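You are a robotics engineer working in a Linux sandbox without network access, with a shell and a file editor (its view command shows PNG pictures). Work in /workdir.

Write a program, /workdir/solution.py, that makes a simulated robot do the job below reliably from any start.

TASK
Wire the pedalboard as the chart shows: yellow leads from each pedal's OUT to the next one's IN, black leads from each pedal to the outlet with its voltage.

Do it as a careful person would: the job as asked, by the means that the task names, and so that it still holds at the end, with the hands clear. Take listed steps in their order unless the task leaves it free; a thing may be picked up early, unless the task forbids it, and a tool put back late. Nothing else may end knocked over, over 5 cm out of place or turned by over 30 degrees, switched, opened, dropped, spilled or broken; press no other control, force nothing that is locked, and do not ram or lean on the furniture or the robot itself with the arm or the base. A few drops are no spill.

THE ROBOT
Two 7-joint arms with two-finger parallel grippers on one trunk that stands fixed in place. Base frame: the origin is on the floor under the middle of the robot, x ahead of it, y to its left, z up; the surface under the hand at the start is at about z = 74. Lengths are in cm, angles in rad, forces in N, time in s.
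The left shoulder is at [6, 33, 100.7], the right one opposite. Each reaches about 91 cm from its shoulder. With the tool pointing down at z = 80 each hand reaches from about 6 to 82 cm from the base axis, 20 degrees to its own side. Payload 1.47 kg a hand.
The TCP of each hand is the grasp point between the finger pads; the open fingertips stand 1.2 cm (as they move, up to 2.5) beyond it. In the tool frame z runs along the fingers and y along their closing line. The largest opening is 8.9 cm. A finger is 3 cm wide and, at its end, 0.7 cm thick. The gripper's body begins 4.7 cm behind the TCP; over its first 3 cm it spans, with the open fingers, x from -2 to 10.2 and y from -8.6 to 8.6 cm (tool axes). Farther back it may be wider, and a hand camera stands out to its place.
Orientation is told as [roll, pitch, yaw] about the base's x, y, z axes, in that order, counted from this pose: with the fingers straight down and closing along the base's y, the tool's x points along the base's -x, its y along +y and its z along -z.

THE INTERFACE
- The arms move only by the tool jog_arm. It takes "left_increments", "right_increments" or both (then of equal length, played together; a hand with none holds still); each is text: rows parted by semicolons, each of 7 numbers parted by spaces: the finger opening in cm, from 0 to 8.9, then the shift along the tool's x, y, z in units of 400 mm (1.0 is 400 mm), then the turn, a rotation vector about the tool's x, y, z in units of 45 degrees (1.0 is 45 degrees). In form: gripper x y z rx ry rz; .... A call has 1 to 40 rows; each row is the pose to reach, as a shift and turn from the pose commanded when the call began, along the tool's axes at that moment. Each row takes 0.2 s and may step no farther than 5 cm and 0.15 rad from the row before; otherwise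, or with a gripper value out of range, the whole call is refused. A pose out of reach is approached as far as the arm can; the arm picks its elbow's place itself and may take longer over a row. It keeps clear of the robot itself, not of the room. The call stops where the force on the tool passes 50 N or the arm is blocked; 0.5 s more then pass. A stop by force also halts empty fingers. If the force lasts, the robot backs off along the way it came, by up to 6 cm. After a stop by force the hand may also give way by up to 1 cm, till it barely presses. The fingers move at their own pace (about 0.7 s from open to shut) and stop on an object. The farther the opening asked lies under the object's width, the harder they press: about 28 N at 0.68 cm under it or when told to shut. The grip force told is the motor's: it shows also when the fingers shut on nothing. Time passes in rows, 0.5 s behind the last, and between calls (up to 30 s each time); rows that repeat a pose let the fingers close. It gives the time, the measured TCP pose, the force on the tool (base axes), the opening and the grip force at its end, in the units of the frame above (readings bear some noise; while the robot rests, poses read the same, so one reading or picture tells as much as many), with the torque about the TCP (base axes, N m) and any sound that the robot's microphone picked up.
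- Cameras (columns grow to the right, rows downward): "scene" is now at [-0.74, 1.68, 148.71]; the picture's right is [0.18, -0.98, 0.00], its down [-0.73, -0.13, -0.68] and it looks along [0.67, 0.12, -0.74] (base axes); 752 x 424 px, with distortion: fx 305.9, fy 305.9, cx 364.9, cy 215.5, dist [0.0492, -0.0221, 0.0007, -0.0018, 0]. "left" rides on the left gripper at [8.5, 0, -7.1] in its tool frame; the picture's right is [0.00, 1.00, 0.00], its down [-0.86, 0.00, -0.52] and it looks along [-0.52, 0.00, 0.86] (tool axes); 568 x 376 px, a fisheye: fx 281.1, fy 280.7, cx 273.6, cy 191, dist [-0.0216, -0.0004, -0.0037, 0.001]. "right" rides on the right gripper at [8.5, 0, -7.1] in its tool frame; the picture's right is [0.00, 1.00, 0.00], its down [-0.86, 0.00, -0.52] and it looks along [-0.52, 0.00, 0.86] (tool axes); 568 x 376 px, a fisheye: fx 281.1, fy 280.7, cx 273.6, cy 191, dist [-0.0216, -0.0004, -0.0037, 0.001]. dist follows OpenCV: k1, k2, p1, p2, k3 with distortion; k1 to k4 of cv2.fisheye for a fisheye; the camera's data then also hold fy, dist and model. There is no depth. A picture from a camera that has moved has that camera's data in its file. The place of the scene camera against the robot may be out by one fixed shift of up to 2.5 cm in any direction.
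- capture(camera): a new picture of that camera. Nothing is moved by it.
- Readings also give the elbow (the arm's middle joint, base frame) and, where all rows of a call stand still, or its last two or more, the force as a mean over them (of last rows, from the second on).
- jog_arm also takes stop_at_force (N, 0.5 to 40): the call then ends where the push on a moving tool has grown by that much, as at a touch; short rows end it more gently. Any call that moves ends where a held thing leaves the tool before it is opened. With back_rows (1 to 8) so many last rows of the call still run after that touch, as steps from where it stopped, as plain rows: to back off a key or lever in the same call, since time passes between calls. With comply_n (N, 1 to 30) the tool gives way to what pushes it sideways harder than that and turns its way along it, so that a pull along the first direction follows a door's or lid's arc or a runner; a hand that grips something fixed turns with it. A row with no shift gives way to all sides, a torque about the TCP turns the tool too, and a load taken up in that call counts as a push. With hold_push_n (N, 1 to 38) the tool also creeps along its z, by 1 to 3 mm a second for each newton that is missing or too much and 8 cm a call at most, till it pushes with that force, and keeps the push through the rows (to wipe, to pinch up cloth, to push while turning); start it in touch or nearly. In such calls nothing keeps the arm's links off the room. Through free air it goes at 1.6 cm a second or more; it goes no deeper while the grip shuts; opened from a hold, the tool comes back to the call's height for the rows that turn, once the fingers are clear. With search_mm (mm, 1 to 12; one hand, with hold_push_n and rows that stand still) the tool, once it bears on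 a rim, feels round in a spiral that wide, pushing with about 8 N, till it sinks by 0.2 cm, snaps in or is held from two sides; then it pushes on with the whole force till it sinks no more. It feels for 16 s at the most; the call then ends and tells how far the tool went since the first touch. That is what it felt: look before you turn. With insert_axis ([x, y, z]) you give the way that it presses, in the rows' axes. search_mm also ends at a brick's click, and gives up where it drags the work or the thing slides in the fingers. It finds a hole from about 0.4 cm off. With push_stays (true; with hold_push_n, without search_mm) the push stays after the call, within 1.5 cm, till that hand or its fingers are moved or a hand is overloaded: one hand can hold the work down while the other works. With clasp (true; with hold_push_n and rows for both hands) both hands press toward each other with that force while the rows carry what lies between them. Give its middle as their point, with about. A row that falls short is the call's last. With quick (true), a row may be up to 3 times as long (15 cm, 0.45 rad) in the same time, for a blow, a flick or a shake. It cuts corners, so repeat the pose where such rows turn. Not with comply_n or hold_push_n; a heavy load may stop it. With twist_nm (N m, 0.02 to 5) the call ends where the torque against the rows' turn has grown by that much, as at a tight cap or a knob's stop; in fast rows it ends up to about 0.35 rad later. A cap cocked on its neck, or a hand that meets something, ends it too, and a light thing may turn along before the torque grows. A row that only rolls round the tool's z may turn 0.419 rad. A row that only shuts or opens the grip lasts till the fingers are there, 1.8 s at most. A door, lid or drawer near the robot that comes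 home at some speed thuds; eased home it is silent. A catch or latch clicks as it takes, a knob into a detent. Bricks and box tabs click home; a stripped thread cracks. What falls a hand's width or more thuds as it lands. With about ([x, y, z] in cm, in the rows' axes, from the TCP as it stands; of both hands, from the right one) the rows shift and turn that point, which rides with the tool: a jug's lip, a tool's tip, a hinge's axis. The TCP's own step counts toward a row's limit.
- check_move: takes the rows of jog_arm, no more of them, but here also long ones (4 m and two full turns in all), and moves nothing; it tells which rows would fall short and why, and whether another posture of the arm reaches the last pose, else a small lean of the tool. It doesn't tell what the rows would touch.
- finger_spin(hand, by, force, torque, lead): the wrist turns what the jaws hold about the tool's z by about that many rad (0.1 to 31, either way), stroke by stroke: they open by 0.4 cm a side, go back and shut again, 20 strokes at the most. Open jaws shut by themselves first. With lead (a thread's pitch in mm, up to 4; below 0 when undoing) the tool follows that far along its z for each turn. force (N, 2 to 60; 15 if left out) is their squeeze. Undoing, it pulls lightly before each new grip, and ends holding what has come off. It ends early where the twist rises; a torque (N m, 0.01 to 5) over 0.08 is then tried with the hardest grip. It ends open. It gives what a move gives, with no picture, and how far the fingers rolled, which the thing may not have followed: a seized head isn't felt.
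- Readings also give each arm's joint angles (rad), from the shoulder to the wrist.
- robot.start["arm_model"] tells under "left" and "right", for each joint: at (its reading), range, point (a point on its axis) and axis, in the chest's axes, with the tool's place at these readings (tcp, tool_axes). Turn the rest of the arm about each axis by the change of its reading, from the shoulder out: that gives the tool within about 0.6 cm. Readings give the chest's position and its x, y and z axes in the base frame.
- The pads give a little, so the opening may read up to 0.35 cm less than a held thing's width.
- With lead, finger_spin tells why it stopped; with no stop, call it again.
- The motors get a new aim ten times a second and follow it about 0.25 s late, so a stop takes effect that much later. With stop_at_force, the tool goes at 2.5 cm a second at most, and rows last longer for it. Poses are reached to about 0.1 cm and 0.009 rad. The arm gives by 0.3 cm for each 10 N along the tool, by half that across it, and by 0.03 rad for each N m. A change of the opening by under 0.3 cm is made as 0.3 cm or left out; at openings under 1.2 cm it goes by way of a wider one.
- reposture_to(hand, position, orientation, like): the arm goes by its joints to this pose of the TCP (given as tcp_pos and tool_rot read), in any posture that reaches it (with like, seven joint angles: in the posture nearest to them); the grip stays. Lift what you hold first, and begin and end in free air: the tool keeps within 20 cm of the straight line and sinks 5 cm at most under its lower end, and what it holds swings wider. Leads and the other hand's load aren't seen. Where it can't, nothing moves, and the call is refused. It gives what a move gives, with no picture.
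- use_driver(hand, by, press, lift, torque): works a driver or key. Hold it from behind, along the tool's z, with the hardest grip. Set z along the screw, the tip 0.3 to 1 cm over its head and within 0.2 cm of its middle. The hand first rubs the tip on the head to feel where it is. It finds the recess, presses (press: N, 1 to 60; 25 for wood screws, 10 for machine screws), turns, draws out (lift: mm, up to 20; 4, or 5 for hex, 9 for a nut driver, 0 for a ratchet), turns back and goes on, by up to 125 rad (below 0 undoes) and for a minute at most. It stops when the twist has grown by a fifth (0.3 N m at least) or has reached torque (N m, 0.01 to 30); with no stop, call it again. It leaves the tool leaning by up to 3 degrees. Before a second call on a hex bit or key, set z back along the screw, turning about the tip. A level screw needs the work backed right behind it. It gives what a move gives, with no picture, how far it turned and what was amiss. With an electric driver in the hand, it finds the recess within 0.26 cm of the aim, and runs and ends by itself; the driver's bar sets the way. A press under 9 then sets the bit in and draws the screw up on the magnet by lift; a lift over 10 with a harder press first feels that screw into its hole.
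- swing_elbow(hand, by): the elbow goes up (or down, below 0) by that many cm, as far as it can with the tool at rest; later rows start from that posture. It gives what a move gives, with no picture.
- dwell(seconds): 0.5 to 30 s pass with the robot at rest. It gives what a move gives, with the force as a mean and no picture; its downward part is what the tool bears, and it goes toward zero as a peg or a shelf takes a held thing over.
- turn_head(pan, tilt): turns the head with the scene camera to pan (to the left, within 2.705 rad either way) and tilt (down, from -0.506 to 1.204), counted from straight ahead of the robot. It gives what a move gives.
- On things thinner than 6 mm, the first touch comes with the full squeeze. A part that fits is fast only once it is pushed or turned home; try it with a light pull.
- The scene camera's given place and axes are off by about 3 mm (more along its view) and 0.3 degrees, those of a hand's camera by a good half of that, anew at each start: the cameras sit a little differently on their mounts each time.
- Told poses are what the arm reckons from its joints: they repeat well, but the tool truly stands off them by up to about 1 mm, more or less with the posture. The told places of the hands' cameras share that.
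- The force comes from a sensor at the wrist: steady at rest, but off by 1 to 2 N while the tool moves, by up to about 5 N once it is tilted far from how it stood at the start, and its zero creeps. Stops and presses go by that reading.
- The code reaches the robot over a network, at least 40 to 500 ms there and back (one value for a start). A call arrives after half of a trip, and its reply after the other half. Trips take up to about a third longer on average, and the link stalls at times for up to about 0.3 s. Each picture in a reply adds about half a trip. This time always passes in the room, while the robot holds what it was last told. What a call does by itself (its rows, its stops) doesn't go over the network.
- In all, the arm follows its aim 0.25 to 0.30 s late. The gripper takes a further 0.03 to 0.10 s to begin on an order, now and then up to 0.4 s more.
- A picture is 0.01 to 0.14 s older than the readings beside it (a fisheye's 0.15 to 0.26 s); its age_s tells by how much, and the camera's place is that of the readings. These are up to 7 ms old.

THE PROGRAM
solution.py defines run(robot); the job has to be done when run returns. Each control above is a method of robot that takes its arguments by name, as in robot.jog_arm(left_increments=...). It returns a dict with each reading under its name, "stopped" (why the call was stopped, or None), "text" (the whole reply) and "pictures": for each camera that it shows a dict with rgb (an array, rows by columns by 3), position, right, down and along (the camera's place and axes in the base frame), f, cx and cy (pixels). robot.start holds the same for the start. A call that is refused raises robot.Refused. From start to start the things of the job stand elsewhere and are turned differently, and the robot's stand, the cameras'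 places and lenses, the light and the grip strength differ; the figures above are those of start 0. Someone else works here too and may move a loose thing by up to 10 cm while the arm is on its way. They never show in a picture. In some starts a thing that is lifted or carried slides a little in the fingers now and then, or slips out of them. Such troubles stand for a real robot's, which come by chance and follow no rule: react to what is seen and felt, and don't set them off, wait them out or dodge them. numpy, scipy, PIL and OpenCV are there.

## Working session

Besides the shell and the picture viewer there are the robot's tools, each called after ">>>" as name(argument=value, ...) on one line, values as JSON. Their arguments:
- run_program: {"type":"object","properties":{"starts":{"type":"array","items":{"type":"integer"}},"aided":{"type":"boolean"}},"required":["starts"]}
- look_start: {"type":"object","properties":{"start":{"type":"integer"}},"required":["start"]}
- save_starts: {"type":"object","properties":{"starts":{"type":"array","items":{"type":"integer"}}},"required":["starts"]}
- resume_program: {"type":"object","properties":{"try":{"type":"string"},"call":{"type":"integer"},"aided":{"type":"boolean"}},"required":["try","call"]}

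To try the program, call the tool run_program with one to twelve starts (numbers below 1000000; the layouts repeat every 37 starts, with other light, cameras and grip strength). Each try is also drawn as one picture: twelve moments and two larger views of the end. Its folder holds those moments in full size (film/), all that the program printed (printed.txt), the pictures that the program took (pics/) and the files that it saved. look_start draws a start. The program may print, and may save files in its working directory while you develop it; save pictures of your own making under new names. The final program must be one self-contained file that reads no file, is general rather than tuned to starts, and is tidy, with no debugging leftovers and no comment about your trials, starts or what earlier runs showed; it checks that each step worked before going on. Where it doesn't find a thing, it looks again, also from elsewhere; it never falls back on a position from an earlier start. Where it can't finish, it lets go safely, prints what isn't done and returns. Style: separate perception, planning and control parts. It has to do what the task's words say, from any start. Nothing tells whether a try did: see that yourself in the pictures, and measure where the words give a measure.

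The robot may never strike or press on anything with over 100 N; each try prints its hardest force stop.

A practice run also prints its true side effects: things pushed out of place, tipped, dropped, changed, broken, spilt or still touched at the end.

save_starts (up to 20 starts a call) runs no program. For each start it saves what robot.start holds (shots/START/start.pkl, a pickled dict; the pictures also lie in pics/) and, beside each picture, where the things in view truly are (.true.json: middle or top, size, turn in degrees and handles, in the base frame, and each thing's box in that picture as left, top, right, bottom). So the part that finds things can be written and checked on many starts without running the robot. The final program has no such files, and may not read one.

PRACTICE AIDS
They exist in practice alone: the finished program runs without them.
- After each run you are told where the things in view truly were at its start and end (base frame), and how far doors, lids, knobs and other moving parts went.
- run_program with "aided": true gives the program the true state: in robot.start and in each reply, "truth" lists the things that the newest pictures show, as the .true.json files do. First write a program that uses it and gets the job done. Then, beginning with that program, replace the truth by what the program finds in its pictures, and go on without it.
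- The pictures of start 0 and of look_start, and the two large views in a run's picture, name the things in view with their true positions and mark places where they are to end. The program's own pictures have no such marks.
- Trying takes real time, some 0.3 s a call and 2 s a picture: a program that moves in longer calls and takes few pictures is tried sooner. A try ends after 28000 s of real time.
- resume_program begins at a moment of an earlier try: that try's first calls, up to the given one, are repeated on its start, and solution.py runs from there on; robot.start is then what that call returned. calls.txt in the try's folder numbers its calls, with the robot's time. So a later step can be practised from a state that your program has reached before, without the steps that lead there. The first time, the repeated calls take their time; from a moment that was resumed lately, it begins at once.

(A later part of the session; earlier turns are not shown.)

```bash
cd /workdir; ls runs | tail -12; for s in 19 31 36 34; do echo "=== $s"; cat runs/028_start$s/printed.txt | tail -20; python dev/hl.py 028_start$s; done
```

```text
026_start42
026_start48
026_start49
026_start51
027_start20
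027_start79
027_start85
027_start88
028_start19
028_start31
028_start34
028_start36
=== 19
 #0c3 ORDER 6 [('FUZZ OUT', 31), ('PHASER OUT', -9), ('DELAY OUT',
== FUZZ OUT, PHASER IN
 a0 #3c11 F4(-16,30) l H0.00 RUNIN [[0.0, 0.0, 0.0], [0.03, 2.4, 0.0], [0.05, 3.8, 0.0]] g1.40:2.23 g1.40:2.24 SNAP
 a1 #7c46 M(-17,27)h1.8 2/23  l H0.00 RUNIN [[0.0, 0.0, 0.0], [0.03, 2.4, 0.0], [0.05, 3.8, 0.0]] g1.36:2.23 g1.40:2.27 SNAP
== PHASER OUT, DELAY IN
 a0 #11c79 F4(-9,-8) r H0.00 RUNIN [[0.0, 0.0, 0.0], [0.03, 2.4, 0.0], [0.05, 3.8, 0.0]] g1.40:2.25 g1.40:2.25 SNAP
 a1 #15c112 M(-7,-1)h-0.9 2/23  l H0.00 RUNIN [[0.0, 0.0, 0.0]] g1.40:2.11 g1.40:2.00 SNAP
== DELAY OUT, REVERB IN
 a0 #19c144 F2(-12,-18) r H0.00 RUNIN [[0.0, 0.0, 0.0], [0.03, 2.4, 0.0], [0.05, 3.8, 0.0]] g1.40:2.27 g1.40:2.32 SNAP
 a1 #23c176 M(-8,-9)h1.0 2/23  r H0.00 RUNIN [[0.0, 0.0, 0.0]] g1.36:2.78 g1.40:2.58 SNAP
== FUZZ 9V, POWER 9V
 a0 #27c209 F4(-6,28) nograsp TUG(-7,27>-10,25)
 a1 #29c221 F4(-8,26) nograsp TUG(-9,25>-15,26)
 a2 #31c233 F4(-13,27) l H0.00 RUNIN [[0.0, 0.0, 0.0], [0.03, 2.4, 0.0], [0.05, 3.8, 0.0]] g1.20:2.23 hoist HAUL LANDING [-19. -4.] g1.20:2.21 SNAP
 a3 #35c273 M(-18,-5)h-1.8 4/21  r H0.00 RUNIN [[0.0, 0.0, 0.0], [0.03, 2.4, 0.0], [0.05, 3.8, 0.0]] g1.20:2.06 g1.20:1.90 SNAP
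== REVERB 24V, POWER 24V
 a0 #39c305 F4(-10,-27) r H0.00 RUNIN [[0.01, 0.0, 0.0], [0.03, 2.4, 0.0], [0.05, 3.8, 0.0]] g1.20:2.08 hoist LANDING [-19. 4.] g1.20:1.96 SNAP
 a1 #43c341 M(-22,4)h2.1 4/20  l H0.00 RUNIN [[0.0, 0.0, 0.0], [0.03, 2.4, 0.0], [0.05, 3.8, 0.0]] g1.20:1.93 g1.20:2.01 SNAP
== PHASER 18V, POWER 18V
 a0 #47c373 F2(3,40) l H0.00 RUNIN [[0.0, 0.0, 0.0], [0.03, 2.4, 0.0], [0.05, 3.8, 0.0]] g1.20:2.06 hoist LANDING [-19. 38.] g1.20:2.03 SNAP
 a1 #51c412 M(-20,21)h1.5 2/23  l H0.00 RUNIN [[0.0, 0.0, 0.0], [0.03, 2.4, 0.0], [0.05, 3.8, 0.0]] g1.20:2.14 g1.20:2.12 SNAP
== DELAY 12V, POWER 12V
 a0 #55c445 F2(-17,-37) r H0.00 RUNIN [[0.0, 0.0, 0.0], [0.03, 2.4, 0.0], [0.05, 3.8, 0.0]] g1.20:2.25 g1.20:2.08 SNAP
 a1 #59c478 M(-19,-32)h-1.7 7/18  r H0.00 RUNIN [[0.0, 0.0, 0.0], [0.03, 2.4, 0.0], [0.05, 3.8, 0.0]] g1.20:2.12 g1.20:1.99 SNAP END
=== 31
 #0c3 ORDER 6 [('FUZZ OUT', 18), ('DELAY OUT', -5), ('PHASER OUT',
== FUZZ OUT, PHASER IN
 a0 #3c11 F6(-8,17) l H0.00 RUNIN [[0.0, 0.0, 0.0]] g1.41:2.26 g1.41:2.23 SNAP
 a1 #7c43 M(-6,25)h0.8 2/23  l H0.00 RUNIN [[0.0, 0.0, 0.0]] g1.41:2.15 g1.41:2.06 SNAP
== DELAY OUT, REVERB IN
 a0 #11c78 F4(-6,5) r H0.00 RUNIN [[0.0, 0.0, 0.0]] g1.41:2.18 g1.41:2.07 SNAP
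 a1 #15c112 M(-12,-7)h1.5 2/1 M(-12,-7)h1.4 2/-2 M(-12,-7)h1.5 2/1 M(-12,-7)h1.5 3/-1  nograsp TUG(-14,-15>-12,-6)
 a2 #20c130 M(-8,-6)h1.1 2/2 M(-8,-5)h1.1 2/2 M(-8,-6)h1.2 2/3 M(-8,-5)h1.1 4/-0  nograsp TUG(-10,-10>-16,-9)
 a3 #25c148 M(-16,-4)h1.8 2/2  r H0.00 RUNIN [[0.0, 0.0, 0.0], [0.03, 2.4, 0.0], [0.05, 3.8, 0.0]] g1.41:2.49 g1.41:2.41 nosnap search SNAP
== PHASER OUT, DELAY IN
 a0 #29c195 F2(-16,-12) r H0.00 RUNIN [[0.03, 0.0, 0.0], [0.04, 2.4, 0.0], [0.05, 3.8, 0.0]] g1.41:2.19 g1.41:2.10 SNAP
 a1 #33c229 M(-7,-1)h-0.9 2/23  l H0.00 RUNIN [[0.0, 0.0, 0.0], [0.03, 2.4, 0.0]] g1.36:2.11 g1.36:2.13 SNAP
== FUZZ 9V, POWER 9V
 a0 #37c262 F4(-7,28) l H0.00 RUNIN [[0.0, 0.0, 0.0], [0.03, 2.4, 0.0], [0.05, 3.8, 0.0]] g1.20:2.11 hoist LANDING [-19. -4.] g1.20:2.03 SNAP
 a1 #41c298 M(-19,7)h-1.5 2/24  l H0.00 RUNIN [[0.0, 0.0, 0.0], [0.03, 2.4, 0.0], [0.05, 3.8, 0.0]] g1.20:2.11 g1.20:2.11 SNAP
== REVERB 24V, POWER 24V
 a0 #45c329 F4(-9,-29) r H0.00 RUNIN [[0.0, 0.0, 0.0], [0.03, 2.4, 0.0], [0.05, 3.8, 0.0]] g1.20:2.06 hoist HAUL LANDING [-19. 4.] g1.20:2.05 SNAP
 a1 #49c370 M(-20,-8)h1.2 2/24  r H0.00 RUNIN [[0.0, 0.0, 0.0], [0.03, 2.4, 0.0], [0.05, 3.8, 0.0]] g1.20:2.08 g1.20:1.97 SNAP
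== PHASER 18V, POWER 18V
 a0 #53c403 F2(-7,43) l H0.00 RUNIN [[0.0, 0.0, 0.0], [0.03, 2.4, 0.0], [0.05, 3.8, 0.0]] g1.20:2.14 g1.20:2.15 STOP@418[ the force on the tool passed ] SNAP
 a1 #57c435 M(-15,34)h1.9 5/20  l H0.00 RUNIN [[0.0, 0.0, 0.0], [0.03, 2.4, 0.0], [0.05, 3.8, 0.0]] g1.20:2.11 g1.20:2.09 SNAP
== DELAY 12V, POWER 12V
 a0 #61c468 F2(-8,-41) r H0.00 RUNIN [[0.0, 0.0, 0.0], [0.03, 2.4, 0.0], [0.05, 3.8, 0.0]] g1.20:2.07 g1.20:2.01 SNAP
 a1 #65c500 M(-14,-37)h-1.8 4/21  r H0.00 RUNIN [[0.0, 0.0, 0.0], [0.03, 2.4, 0.0], [0.05, 3.8, 0.0]] g1.20:2.04 g1.20:2.06 SNAP END
=== 36
 #0c3 ORDER 6 [('FUZZ OUT', 23), ('DELAY OUT', -11), ('PHASER OUT'
== FUZZ OUT, PHASER IN
 a0 #3c11 F6(-14,23) l H0.00 RUNIN [[0.0, 0.0, 0.0], [0.03, 2.4, 0.0], [0.05, 3.8, 0.0]] g1.40:2.36 g1.40:2.32 SNAP
 a1 #7c42 M(-14,26)h1.5 2/23  l H0.00 RUNIN [[0.0, 0.0, 0.0], [0.03, 2.4, 0.0], [0.05, 3.8, 0.0]] g1.40:2.34 g1.40:2.39 STOP@55[ the force on the tool passed ] SNAP
== DELAY OUT, REVERB IN
 a0 #11c74 F6(-8,-11) r H0.00 RUNIN [[0.0, 0.0, 0.0], [0.13, 2.4, 0.1]] g1.40:2.13 g1.40:2.30 SNAP
 a1 #15c106 M(-10,-9)h0.8 2/23  r H0.00 RUNIN [[0.0, 0.0, 0.0]] g1.40:2.13 g1.40:2.05 SNAP
== PHASER OUT, DELAY IN
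 a0 #19c139 F2(-9,0) l H0.00 RUNIN [[0.0, 0.0, 0.0], [0.03, 2.4, 0.0], [0.05, 3.8, 0.0]] g1.40:2.24 hoist LANDING [-19. -10.] g1.40:2.26 SNAP
 a1 #23c177 M(-18,-2)h-1.9 2/23  l H0.00 RUNIN [[0.0, 0.0, 0.0], [0.03, 2.4, 0.0], [0.05, 3.8, 0.0]] g1.40:2.28 g1.40:2.34 SNAP
== FUZZ 9V, POWER 9V
 a0 #27c210 F4(-8,24) l H0.00 RUNIN [[0.0, 0.0, 0.0], [0.03, 2.4, 0.0], [0.05, 3.8, 0.0]] g1.19:2.10 hoist LANDING [-19. -4.] g1.19:2.07 SNAP
 a1 #31c247 M(-19,-4)h-2.0 3/22  l H0.00 RUNIN [[0.0, 0.0, 0.0], [0.03, 2.4, 0.0], [0.05, 3.8, 0.0]] g1.19:2.11 g1.19:2.14 SNAP
== REVERB 24V, POWER 24V
 a0 #35c280 F4(-12,-23) r H0.00 RUNIN [[0.0, 0.0, 0.0], [0.03, 2.4, 0.0], [0.05, 3.8, 0.0]] g1.19:2.10 hoist HAUL SETDOWN [-21. -23.]
 a1 #40c304 F3(-12,-34) r H0.00 RUNIN [[0.02, 0.0, 0.0], [0.03, 2.4, 0.0], [0.05, 3.8, 0.0]] g1.19:1.99 hoist LANDING [-19. 4.] g1.19:1.95 SNAP
 a2 #44c342 M(-19,-2)h1.7 1/24  l H0.00 RUNIN [[0.0, 0.0, 0.0], [0.03, 2.4, 0.0], [0.05, 3.8, 0.0]] g1.19:2.10 g1.19:2.15 SNAP
== PHASER 18V, POWER 18V
 a0 #48c375 F2(-23,34) l H0.00 RUNIN [[0.0, 0.0, 0.0], [0.03, 2.4, 0.0], [0.05, 3.8, 0.0]] g1.19:2.03 g1.19:2.01 SNAP
 a1 #52c407 M(-26,33)h2.2 3/22  l H0.00 RUNIN [[0.0, 0.0, 0.0], [0.03, 2.4, 0.0], [0.05, 3.8, 0.0]] g1.19:2.10 g1.19:2.10 SNAP
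== DELAY 12V, POWER 12V
 a0 #56c443 F1(-21,-23)notwin r H0.00 RUNIN [[0.04, 0.0, 0.0], [0.03, 2.4, 0.0], [0.05, 3.8, 0.0]] g1.19:2.02 hoist HAUL SETDOWN [-16. -23.]
 a1 #61c468 F1(-17,-23)notwin r H0.06 RUNIN [[0.09, 0.0, 0.06], [0.04, 2.4, 0.0], [0.05, 3.8, 0.0] g1.19:1.88 hoist HAUL LANDING [-19. -38.] g1.19:1.87 SNAP
 a2 #65c509 M(-14,-34)h-0.5 10/15  r H0.00 RUNIN [[0.0, 0.0, 0.0], [0.03, 2.4, 0.0], [0.05, 3.8, 0.0]] g1.19:2.07 g1.19:1.99 SNAP END
=== 34
 #0c3 ORDER 7 [('FUZZ OUT', 16), ('PHASER OUT', -7), ('DELAY OUT',
== FUZZ OUT, PHASER IN
 a0 #3c11 F6(-12,16) l H0.00 RUNIN [[0.0, 0.0, 0.0], [0.03, 2.4, 0.0], [0.05, 3.8, 0.0]] g1.41:2.25 g1.41:2.21 SNAP
 a1 #7c45 M(-15,26)h1.5 2/23  l H0.16 RUNIN [[0.25, 0.0, 0.16], [0.27, 2.4, 0.18], [0.3, 3.8, 0.17
 a2 #9c52 M(-15,26)h1.5 2/23  l H0.15 RUNIN [[0.22, 0.0, 0.15], [0.26, 2.4, 0.18], [0.31, 3.8, 0.1
 a3 #11c61 M(-14,26)h1.5 2/23  l TUG(-15,20>-21,23)
 a4 #13c73 M(-15,27)h1.5 2/23  l TUG(-16,16>-19,19)
 a5 #15c85 M(-16,27)h1.6 2/23  l H0.00 RUNIN [[0.0, 0.0, 0.0], [0.05, 2.4, 0.01], [0.05, 3.8, 0.0]] g1.36:2.22 g1.41:2.15 SNAP
== PHASER OUT, DELAY IN
 a0 #19c118 F5(-9,-7) r H0.00 RUNIN [[0.0, 0.0, 0.0], [0.03, 2.4, 0.0], [0.05, 3.8, 0.0]] g1.41:2.31 g1.41:2.28 SNAP
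 a1 #23c152 M(-4,2)h0.9 2/22  nograsp TUG(-9,-3>-14,-0)
 a2 #25c166 M(-9,5)h1.5 2/23  l H0.00 RUNIN [[0.0, 0.0, 0.0], [0.03, 2.4, 0.0], [0.05, 3.8, 0.0]] g1.36:2.33 g1.41:2.25 SNAP
== DELAY OUT, REVERB IN
 a0 #29c204 F2(-10,-19) r H0.00 RUNIN [[0.03, 0.0, 0.0], [0.03, 2.4, 0.0], [0.05, 3.8, 0.0]] g1.41:2.34 g1.41:2.27 SNAP
 a1 #33c237 M(-9,-20)h-0.8 4/21  r H0.00 RUNIN [[0.0, 0.0, 0.0]] g1.41:2.36 g1.41:2.43 STOP@250[ the force on the tool passed ] SNAP
== FUZZ 9V, POWER 9V
 a0 #37c272 F4(-12,28) l H0.00 RUNIN [[0.0, 0.0, 0.0], [0.03, 2.4, 0.0], [0.05, 3.8, 0.0]] g1.20:2.07 hoist HAUL SETDOWN [-20. 28.]
 a1 #42c297 F3(-19,28)notwin l H0.00 RUNIN [[0.03, 0.0, 0.0], [0.03, 2.4, 0.0], [0.05, 3.8, 0.0]] g1.20:1.99 g1.20:2.00 SNAP
 a2 #46c328 M(-20,38)h3.1 9/-17 M(-20,38)h3.1 8/-16 M(-20,35)h3.0 14/-22 M(-20,38)h3.1 11/-19  nograsp TUG(-13,31>-16,16)
 a3 #51c346 M(-14,25)h0.4 5/20  l H0.00 RUNIN [[0.0, 0.0, 0.0], [0.03, 2.4, 0.0], [0.05, 3.8, 0.0]] g1.20:2.11 g1.15:2.06 SNAP
== REVERB 24V, POWER 24V
 a0 #55c380 F4(-11,-25) r H0.00 RUNIN [[0.0, 0.0, 0.0], [0.03, 2.4, 0.0], [0.05, 3.8, 0.0]] g1.20:2.15 hoist LANDING [-19. 4.] g1.20:2.20 SNAP
 a1 #59c417 M(0,-41)h3.0 530/-10 M(1,-37)h3.1 338/-28 M- M(0,-40)h3.1 312/-12  nograsp TUG(-14,-4>-22,-10)
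 a2 #64c435 M(-0,-40)h3.0 508/-10 M(0,-41)h3.0 537/-29 M(-0,-41)h3.1 717/-20 M(0,-40)h3.1 105/-16  nograsp TUG(-20,-9>-19,-7)
 a3 #69c453 M(-0,-40)h3.0 513/-10 M(1,-37)h3.1 333/-29 M- M(0,-40)h3.1 104/-13  nograsp TUG(-18,-7>-15,-10)
 a4 #74c471 M(-12,-5)h1.4 2/13  r H0.00 RUNIN [[0.0, 0.0, 0.0], [0.07, 2.4, 0.04], [0.19, 3.8, 0.15] g1.15:2.20 g1.15:2.16 nosnap SNAP
== PHASER 18V, POWER 18V
 a0 #79c514 F2(-19,38) l H0.00 RUNIN [[0.0, 0.0, 0.0], [0.06, 2.4, 0.03], [0.08, 3.8, 0.02] g1.20:2.02 g1.20:1.92 SNAP
 a1 #83c546 M(-22,33)h2.2 5/20  l H0.00 RUNIN [[0.0, 0.0, 0.0], [0.03, 2.4, 0.0], [0.05, 3.8, 0.0]] g1.20:1.99 g1.20:1.97 SNAP
== DELAY 12V, POWER 12V
 a0 #87c579 F2(-0,-41) r H0.00 RUNIN [[0.0, 0.0, 0.0], [0.03, 2.4, 0.0], [0.05, 3.8, 0.0]] g1.20:2.08 hoist LANDING [-19. -38.] g1.20:2.18 SNAP
 a1 #91c616 M(-19,-20)h-1.5 3/22  r H0.00 RUNIN [[0.0, 0.0, 0.0], [0.03, 2.4, 0.0], [0.05, 3.8, 0.0]] g1.20:2.11 g1.20:2.13 SNAP END
```

```bash
cd /workdir; wc -l src/*.py; cat src/00_head.py; cat src/40_control.py
```

```text
  175 src/00_head.py
  158 src/10_view.py
  201 src/20_table.py
   56 src/25_hand.py
  347 src/30_plan.py
  180 src/40_control.py
  534 src/50_job.py
 1651 total
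"""Wire a pedalboard: three yellow patch leads and four black power leads.

Lengths are in cm and angles in rad, in the robot's base frame. The board's own
frame has u into the pedals' front faces and v along them, to the left.
A plug is held by its barrel with the hand camera over its pin.
"""
import functools
import itertools
from dataclasses import dataclass, replace

import cv2
import numpy as np
from scipy import ndimage
from scipy.optimize import least_squares
from scipy.spatial.transform import Rotation

# ------------------------------------------------------------------ the things


@dataclass(frozen=True)
class Kind:
    """The build of one kind of lead."""
    name: str
    pin: float          # length of the metal pin
    pin_radius: float
    radius: float       # of the barrel
    cord: float         # length from boot to boot
    cord_radius: float


PATCH = Kind('patch', 3.0, 0.32, 0.7, 25.5, 0.27)
POWER = Kind('power', 1.0, 0.275, 0.6, 32.0, 0.18)
BARREL, BOOT = 2.6, 1.0

TABLE_Z = 74.0
BOARD_RISE, SOCKET_RISE, PEDAL_RISE, KNOB_RISE = 3.0, 4.73, 7.0, 8.8
BOARD_HALF, BOARD_DEPTH = 28.4, 12.5
PEDAL_HALF, PEDAL_DEPTH = 4.6, 11.8

# The pedals in signal order: name, supply, place along the board, hue of the case.
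PEDALS = (('FUZZ', '9V', 22.4, 18), ('PHASER', '18V', 12.0, 122),
          ('DELAY', '12V', -12.0, 215), ('REVERB', '24V', -22.4, 280))
OUTLETS = {'9V': 4.65, '18V': 1.55, '12V': -1.55, '24V': -4.65}
SOCKETS = {f'POWER {volts}': v for volts, v in OUTLETS.items()}
for _name, _volts, _v, _ in PEDALS:
    SOCKETS.update({f'{_name} IN': _v + 3.2, f'{_name} {_volts}': _v, f'{_name} OUT': _v - 3.2})

# Bare places (u, v) on the tops, clear of the knobs and footswitches.
BARE_TOPS = ([(4.0, v) for v in np.linspace(-4.2, 4.2, 7)]
             + [(8.0, pedal[2] + side) for pedal in PEDALS for side in (-2.9, 2.9)])


@dataclass(frozen=True)
class Link:
    """One lead of the chart."""
    kind: Kind
    sockets: tuple

    @property
    def place(self):
        return np.mean([SOCKETS[socket] for socket in self.sockets])


# The power leads go from the outside in, so that no cord hangs before an outlet still to be used.
PATCH_LINKS = [Link(PATCH, (f'{a[0]} OUT', f'{b[0]} IN')) for a, b in zip(PEDALS, PEDALS[1:])]
POWER_LINKS = [Link(POWER, (f'{PEDALS[k][0]} {PEDALS[k][1]}', f'POWER {PEDALS[k][1]}')) for k in (0, 3, 1, 2)]
CHART = PATCH_LINKS + POWER_LINKS

# The gripper, in its tool frame.
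PAD_HALF, FINGER_REACH, FINGER_THICK = 1.6, 2.5, 0.7
WIDE = 8.9
HANDS = ('left', 'right')

# -------------------------------------------------------------------- geometry

TOOL_DOWN = np.diag([-1.0, 1.0, -1.0])
UP = np.array([0.0, 0.0, 1.0])


def wrap(angle):
    return (angle + np.pi) % (2 * np.pi) - np.pi


def ahead(heading):
    """The level unit vector with this heading."""
    return np.stack(np.broadcast_arrays(np.cos(heading), np.sin(heading), 0.0), -1)


def bearing(vector):
    return np.arctan2(vector[..., 1], vector[..., 0])


def tool_axes(roll_pitch_yaw):
    return Rotation.from_euler('xyz', roll_pitch_yaw).as_matrix() @ TOOL_DOWN


@dataclass
class Pose:
    """A TCP pose: the heading of the camera's side, and the fingers' tilt that way."""
    at: np.ndarray
    heading: float
    tilt: float = 0.0

    @property
    def axes(self):
        return tool_axes([0.0, self.tilt, self.heading + np.pi])

    def moved(self, shift):
        return Pose(self.at + shift, self.heading, self.tilt)

    def risen(self, rise):
        return Pose(np.r_[self.at[:2], TABLE_Z + rise], self.heading, self.tilt)

    def toward(self, other, share):
        return Pose(*(a + share * (b - a) for a, b in ((self.at, other.at), (self.heading, other.heading),
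                                                       (self.tilt, other.tilt))))


@dataclass
class Board:
    """Where the middle of the pedals' front faces stands, and which way they face."""
    x: float
    y: float
    heading: float

    def point(self, u, v, rise=0.0):
        c, s = np.cos(self.heading), np.sin(self.heading)
        return np.stack(np.broadcast_arrays(self.x + u * c - v * s, self.y + u * s + v * c, TABLE_Z + rise), -1)

    def local(self, point):
        c, s = np.cos(self.heading), np.sin(self.heading)
        dx, dy = point[..., 0] - self.x, point[..., 1] - self.y
        return dx * c + dy * s, dy * c - dx * s

    def socket(self, name):
        return self.point(0.0, SOCKETS[name], SOCKET_RISE)

    def tail(self, name):
        """Where the cord leaves the plug in this socket."""
        return self.point(-BARREL - BOOT, SOCKETS[name], SOCKET_RISE)

    def distance(self, point):
        """The level distance from the board's outline."""
        u, v = self.local(point)
        return np.hypot(np.maximum(np.maximum(-u, u - BOARD_DEPTH), 0), np.maximum(abs(v) - BOARD_HALF, 0))


@dataclass(eq=False)
class Plug:
    """A loose plug; its shoulder is where the pin leaves the barrel."""
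    kind: Kind
    shoulder: np.ndarray
    heading: float
    score: float = 0.0
    range: float = 0.0

    def along(self, distance):
        return self.shoulder + np.multiply.outer(distance, ahead(self.heading))

    @property
    def middle(self):
        return self.along(-BARREL / 2)

    @property
    def tail(self):
        return self.along(-BARREL - BOOT)

    def overlaps(self, other):
        """Whether both are sightings of the same barrel."""
        way = (other.middle - self.middle)[:2]
        along = way @ ahead(self.heading)[:2]
        return abs(along) < 2.2 and way @ way - along ** 2 < 0.9 ** 2

    def is_like(self, other, within=1.2):
        return np.linalg.norm(other.middle - self.middle) < within and abs(wrap(other.heading - self.heading)) < 0.5
# --------------------------------------------------------------------- control


class Arm:
    """One arm with its gripper and its camera; what the robot hears goes into the shared set of sounds."""
    MOST_ROWS, MOST_TURN = 40, 0.14

    def __init__(self, robot, hand, sounds):
        self.robot, self.hand, self.sounds = robot, hand, sounds
        self.side = 1 if hand == 'left' else -1
        self.shoulder = np.array(robot.start['chest position']) + [6.0, 33.0 * self.side, 0.0]
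        self.reading, self.opening = robot.start, WIDE
        self.turn = -np.pi * self.side
        self.sightings, self.setbacks = [0.0], [0.0]
        self.aim, self.rest = None, 0.0

    def read(self, name):
        return np.array(self.reading[f'{self.hand}_{name}'], float)

    def listen(self, reply):
        self.sounds.update(sound for sound in ('snap', 'pop') if sound in str(reply.get('heard')))
        return reply

    @property
    def axes(self):
        return tool_axes(self.read('tool_rot'))

    @property
    def pose(self):
        """The measured pose; its heading counts whole turns of the wrist."""
        x = self.axes[:, 0]
        return Pose(self.read('tcp_pos'), self.turn + wrap(bearing(x) - self.turn), np.arcsin(x[2]))

    @property
    def gap(self):
        return float(self.read('finger_gap'))

    @property
    def stopped(self):
        return bool(self.reading.get('stopped'))

    @property
    def camera_bias(self):
        """How far to the side of the fingers' middle this camera shows the plugs held there."""
        return float(np.median(self.sightings))

    def look(self):
        picture = self.listen(self.robot.capture(camera=self.hand))['pictures'][self.hand]
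        keep(self, picture)  #DEV
        return View(picture, self.read('tcp_pos'), self.axes, self.gap, np.median(self.setbacks))

    def play(self, targets, **options):
        """Play one row for each target (place, axes); True unless the call was stopped."""
        at, axes = self.aim or (self.read('tcp_pos'), self.axes)
        rows = []
        for place, turned in targets:
            shift = axes.T @ (place - at) / 40
            turn = Rotation.from_matrix(axes.T @ turned).as_rotvec() / (np.pi / 4)
            rows.append(' '.join(f'{value:.6f}' for value in (self.opening, *shift, *turn)))
        self.reading = self.listen(self.robot.jog_arm(**{f'{self.hand}_increments': '; '.join(rows)}, **options))
        self.aim = None
        return not self.stopped

    def jog(self, poses, **options):
        """Play one row for each pose; True unless the call was stopped."""
        whole = self.play([(pose.at, pose.axes) for pose in poses], **options)
        at, heading = self.read('tcp_pos'), bearing(self.axes[:, 0])
        self.turn = min(poses, key=lambda p: np.linalg.norm(p.at - at) + 10 * abs(wrap(p.heading - heading))).heading
        told(self, 'jog', len(poses), poses[-1], options)  #DEV
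        return whole

    def nudge(self, shift, turn=np.zeros(3), shares=(1.0, 1.0)):
        """Shift and turn the aim, which a loaded arm falls short of; True unless the call was stopped."""
        at, axes = self.aim or (self.read('tcp_pos'), self.axes)
        aims = [(at + share * shift, Rotation.from_rotvec(share * turn).as_matrix() @ axes) for share in shares]
        if self.play(aims):
            self.aim = aims[-1]
        told(self, 'nudge', len(aims), Pose(aims[-1][0], 0.0), {})  #DEV
        return bool(self.aim)

    def relax(self):
        """Stop pushing, and stay in place."""
        if self.aim:
            self.jog([self.pose.moved(share * (self.aim[0] - self.pose.at)) for share in (0.5, 0.0, 0.0)])

    def move(self, *waypoints, opening=None, step=4.0, **options):
        """Go through the waypoints in straight lines; True if the last one was reached."""
        self.opening = self.opening if opening is None else opening
        poses, last = [], self.pose
        for goal in waypoints:
            turn = np.hypot(goal.heading - last.heading, goal.tilt - last.tilt)
            count = int(np.ceil(max(np.linalg.norm(goal.at - last.at) / step, turn / self.MOST_TURN, 1)))
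            poses += [last.toward(goal, k / count) for k in range(1, count + 1)]
            last = goal
        for first in range(0, len(poses), self.MOST_ROWS):
            if not self.jog(poses[first:first + self.MOST_ROWS], **options):
                return False
        return self.is_at(last)

    def is_at(self, pose, within=0.5):
        now = self.pose
        return np.linalg.norm(now.at - pose.at) < within and abs(now.heading - pose.heading) < 0.05

    def grip(self, opening):
        self.move(self.pose, opening=opening)

    def travel(self, pose):
        """Take the empty hand to a pose well above the table, with the elbow up and the wrist unwound."""
        azimuth = bearing(pose.at - self.shoulder)
        roll = np.clip(pose.heading - azimuth, -3.0, 3.0)
        like = [-self.side * azimuth, 0.3, 0.0, 2.0, 0.0, 0.7, self.side * roll]
        try:
            self.reading = self.listen(self.robot.reposture_to(
                hand=self.hand, position=pose.at.tolist(), like=like,
                orientation=[0.0, pose.tilt, float(wrap(pose.heading + np.pi))]))
        except self.robot.Refused as why:
            log('REFUSED', why); _CALLS[0] += 1  #DEV
            return self.move(pose)
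        self.turn = pose.heading
        told(self, 'travel', 0, pose, {})  #DEV
        return self.is_at(pose)

    def settle(self, pose):
        """Take out what the last move left over, and note the force at rest."""
        for _ in range(2):
            if np.linalg.norm(self.pose.at - pose.at) > 0.1:
                self.jog([pose])
        self.rest = self.read('force')

    def lower(self, pose, force=8.0):
        """Come down to the pose, feeling over the last stretch; gives how far above it the hand ended."""
        if self.pose.at[2] > pose.at[2] + 2.5:
            self.move(pose.moved(2.0 * UP), step=2.5)
        self.move(pose, step=0.5, stop_at_force=force)
        return self.pose.at[2] - pose.at[2]

    def come_round(self, pose, opening, run):
        """Bring the open fingers down to the pose, or so far ahead of it and then back; True if nothing bars them."""
        landing = pose.moved(run * ahead(pose.heading))
        self.move(landing.moved(5.0 * UP), landing.moved(2.0 * UP), opening=opening, step=2.5)
        if run:
            self.move(landing.moved(0.25 * UP), pose.moved(0.25 * UP), step=0.5, stop_at_force=6.0)
        return not self.stopped and self.lower(pose) < 0.3

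    def withdraw(self):
        """Take the fingers straight up clear of the board, and open them wide there so that no cord stays caught."""
        pose = self.pose
        if pose.at[2] < TABLE_Z + CLEAR_RISE - 0.5:
            pose = pose.risen(CLEAR_RISE)
            self.move(pose)
        if pose.at[2] < TABLE_Z + TRAVEL_RISE - 0.5:
            self.move(pose, within_reach(self.shoulder, pose.risen(TRAVEL_RISE)), opening=WIDE, step=2.5)

    def let_go(self, kind):
        self.grip(2 * kind.radius + 0.7)
        self.withdraw()

    def touch_down(self, pose):
        """Set the shut fingers down at this pose; True if something bears them there."""
        self.move(pose.moved(3.0 * UP), opening=0.0, step=2.5)
        return abs(self.lower(pose.moved(-0.7 * UP), 4.0) - 0.7) < 0.6

    def press_down(self, backward):
        """Press with 25 to 35 N on what the fingers rest on, drawing a little backward, until relaxed."""
        way = 0.21 * (backward - ahead(self.pose.heading)) - UP
        return any(self.nudge(depth * way / np.linalg.norm(way), shares=(0.5, 1.0, 1.0)) for depth in (3.25, 2.6))

    def push_home(self, home, pin, most):
        """Push the plug on in small steps, straight and giving way to side loads, until it snaps in or sticks."""
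        way = ahead(home.heading)
        for _ in range(16):
            force = self.read('force') - self.rest
            push, short = -force @ way, (home.at - self.pose.at) @ way
            log('  PUSH', short, force, self.pose.tilt - home.tilt, self.pose.heading - home.heading, self.gap, 'other', np.array(self.reading[('left' if self.side < 0 else 'right') + '_force']))  #DEV
            if 'snap' in self.sounds or short < -0.8 or push > (most if short < pin - 0.35 else 14.0):
                break
            straighten = 0.7 * Rotation.from_matrix(home.axes @ self.axes.T).as_rotvec()
            if not self.nudge(0.4 * way + (force + push * way) / 22, straighten):
                break
        self.relax()
```

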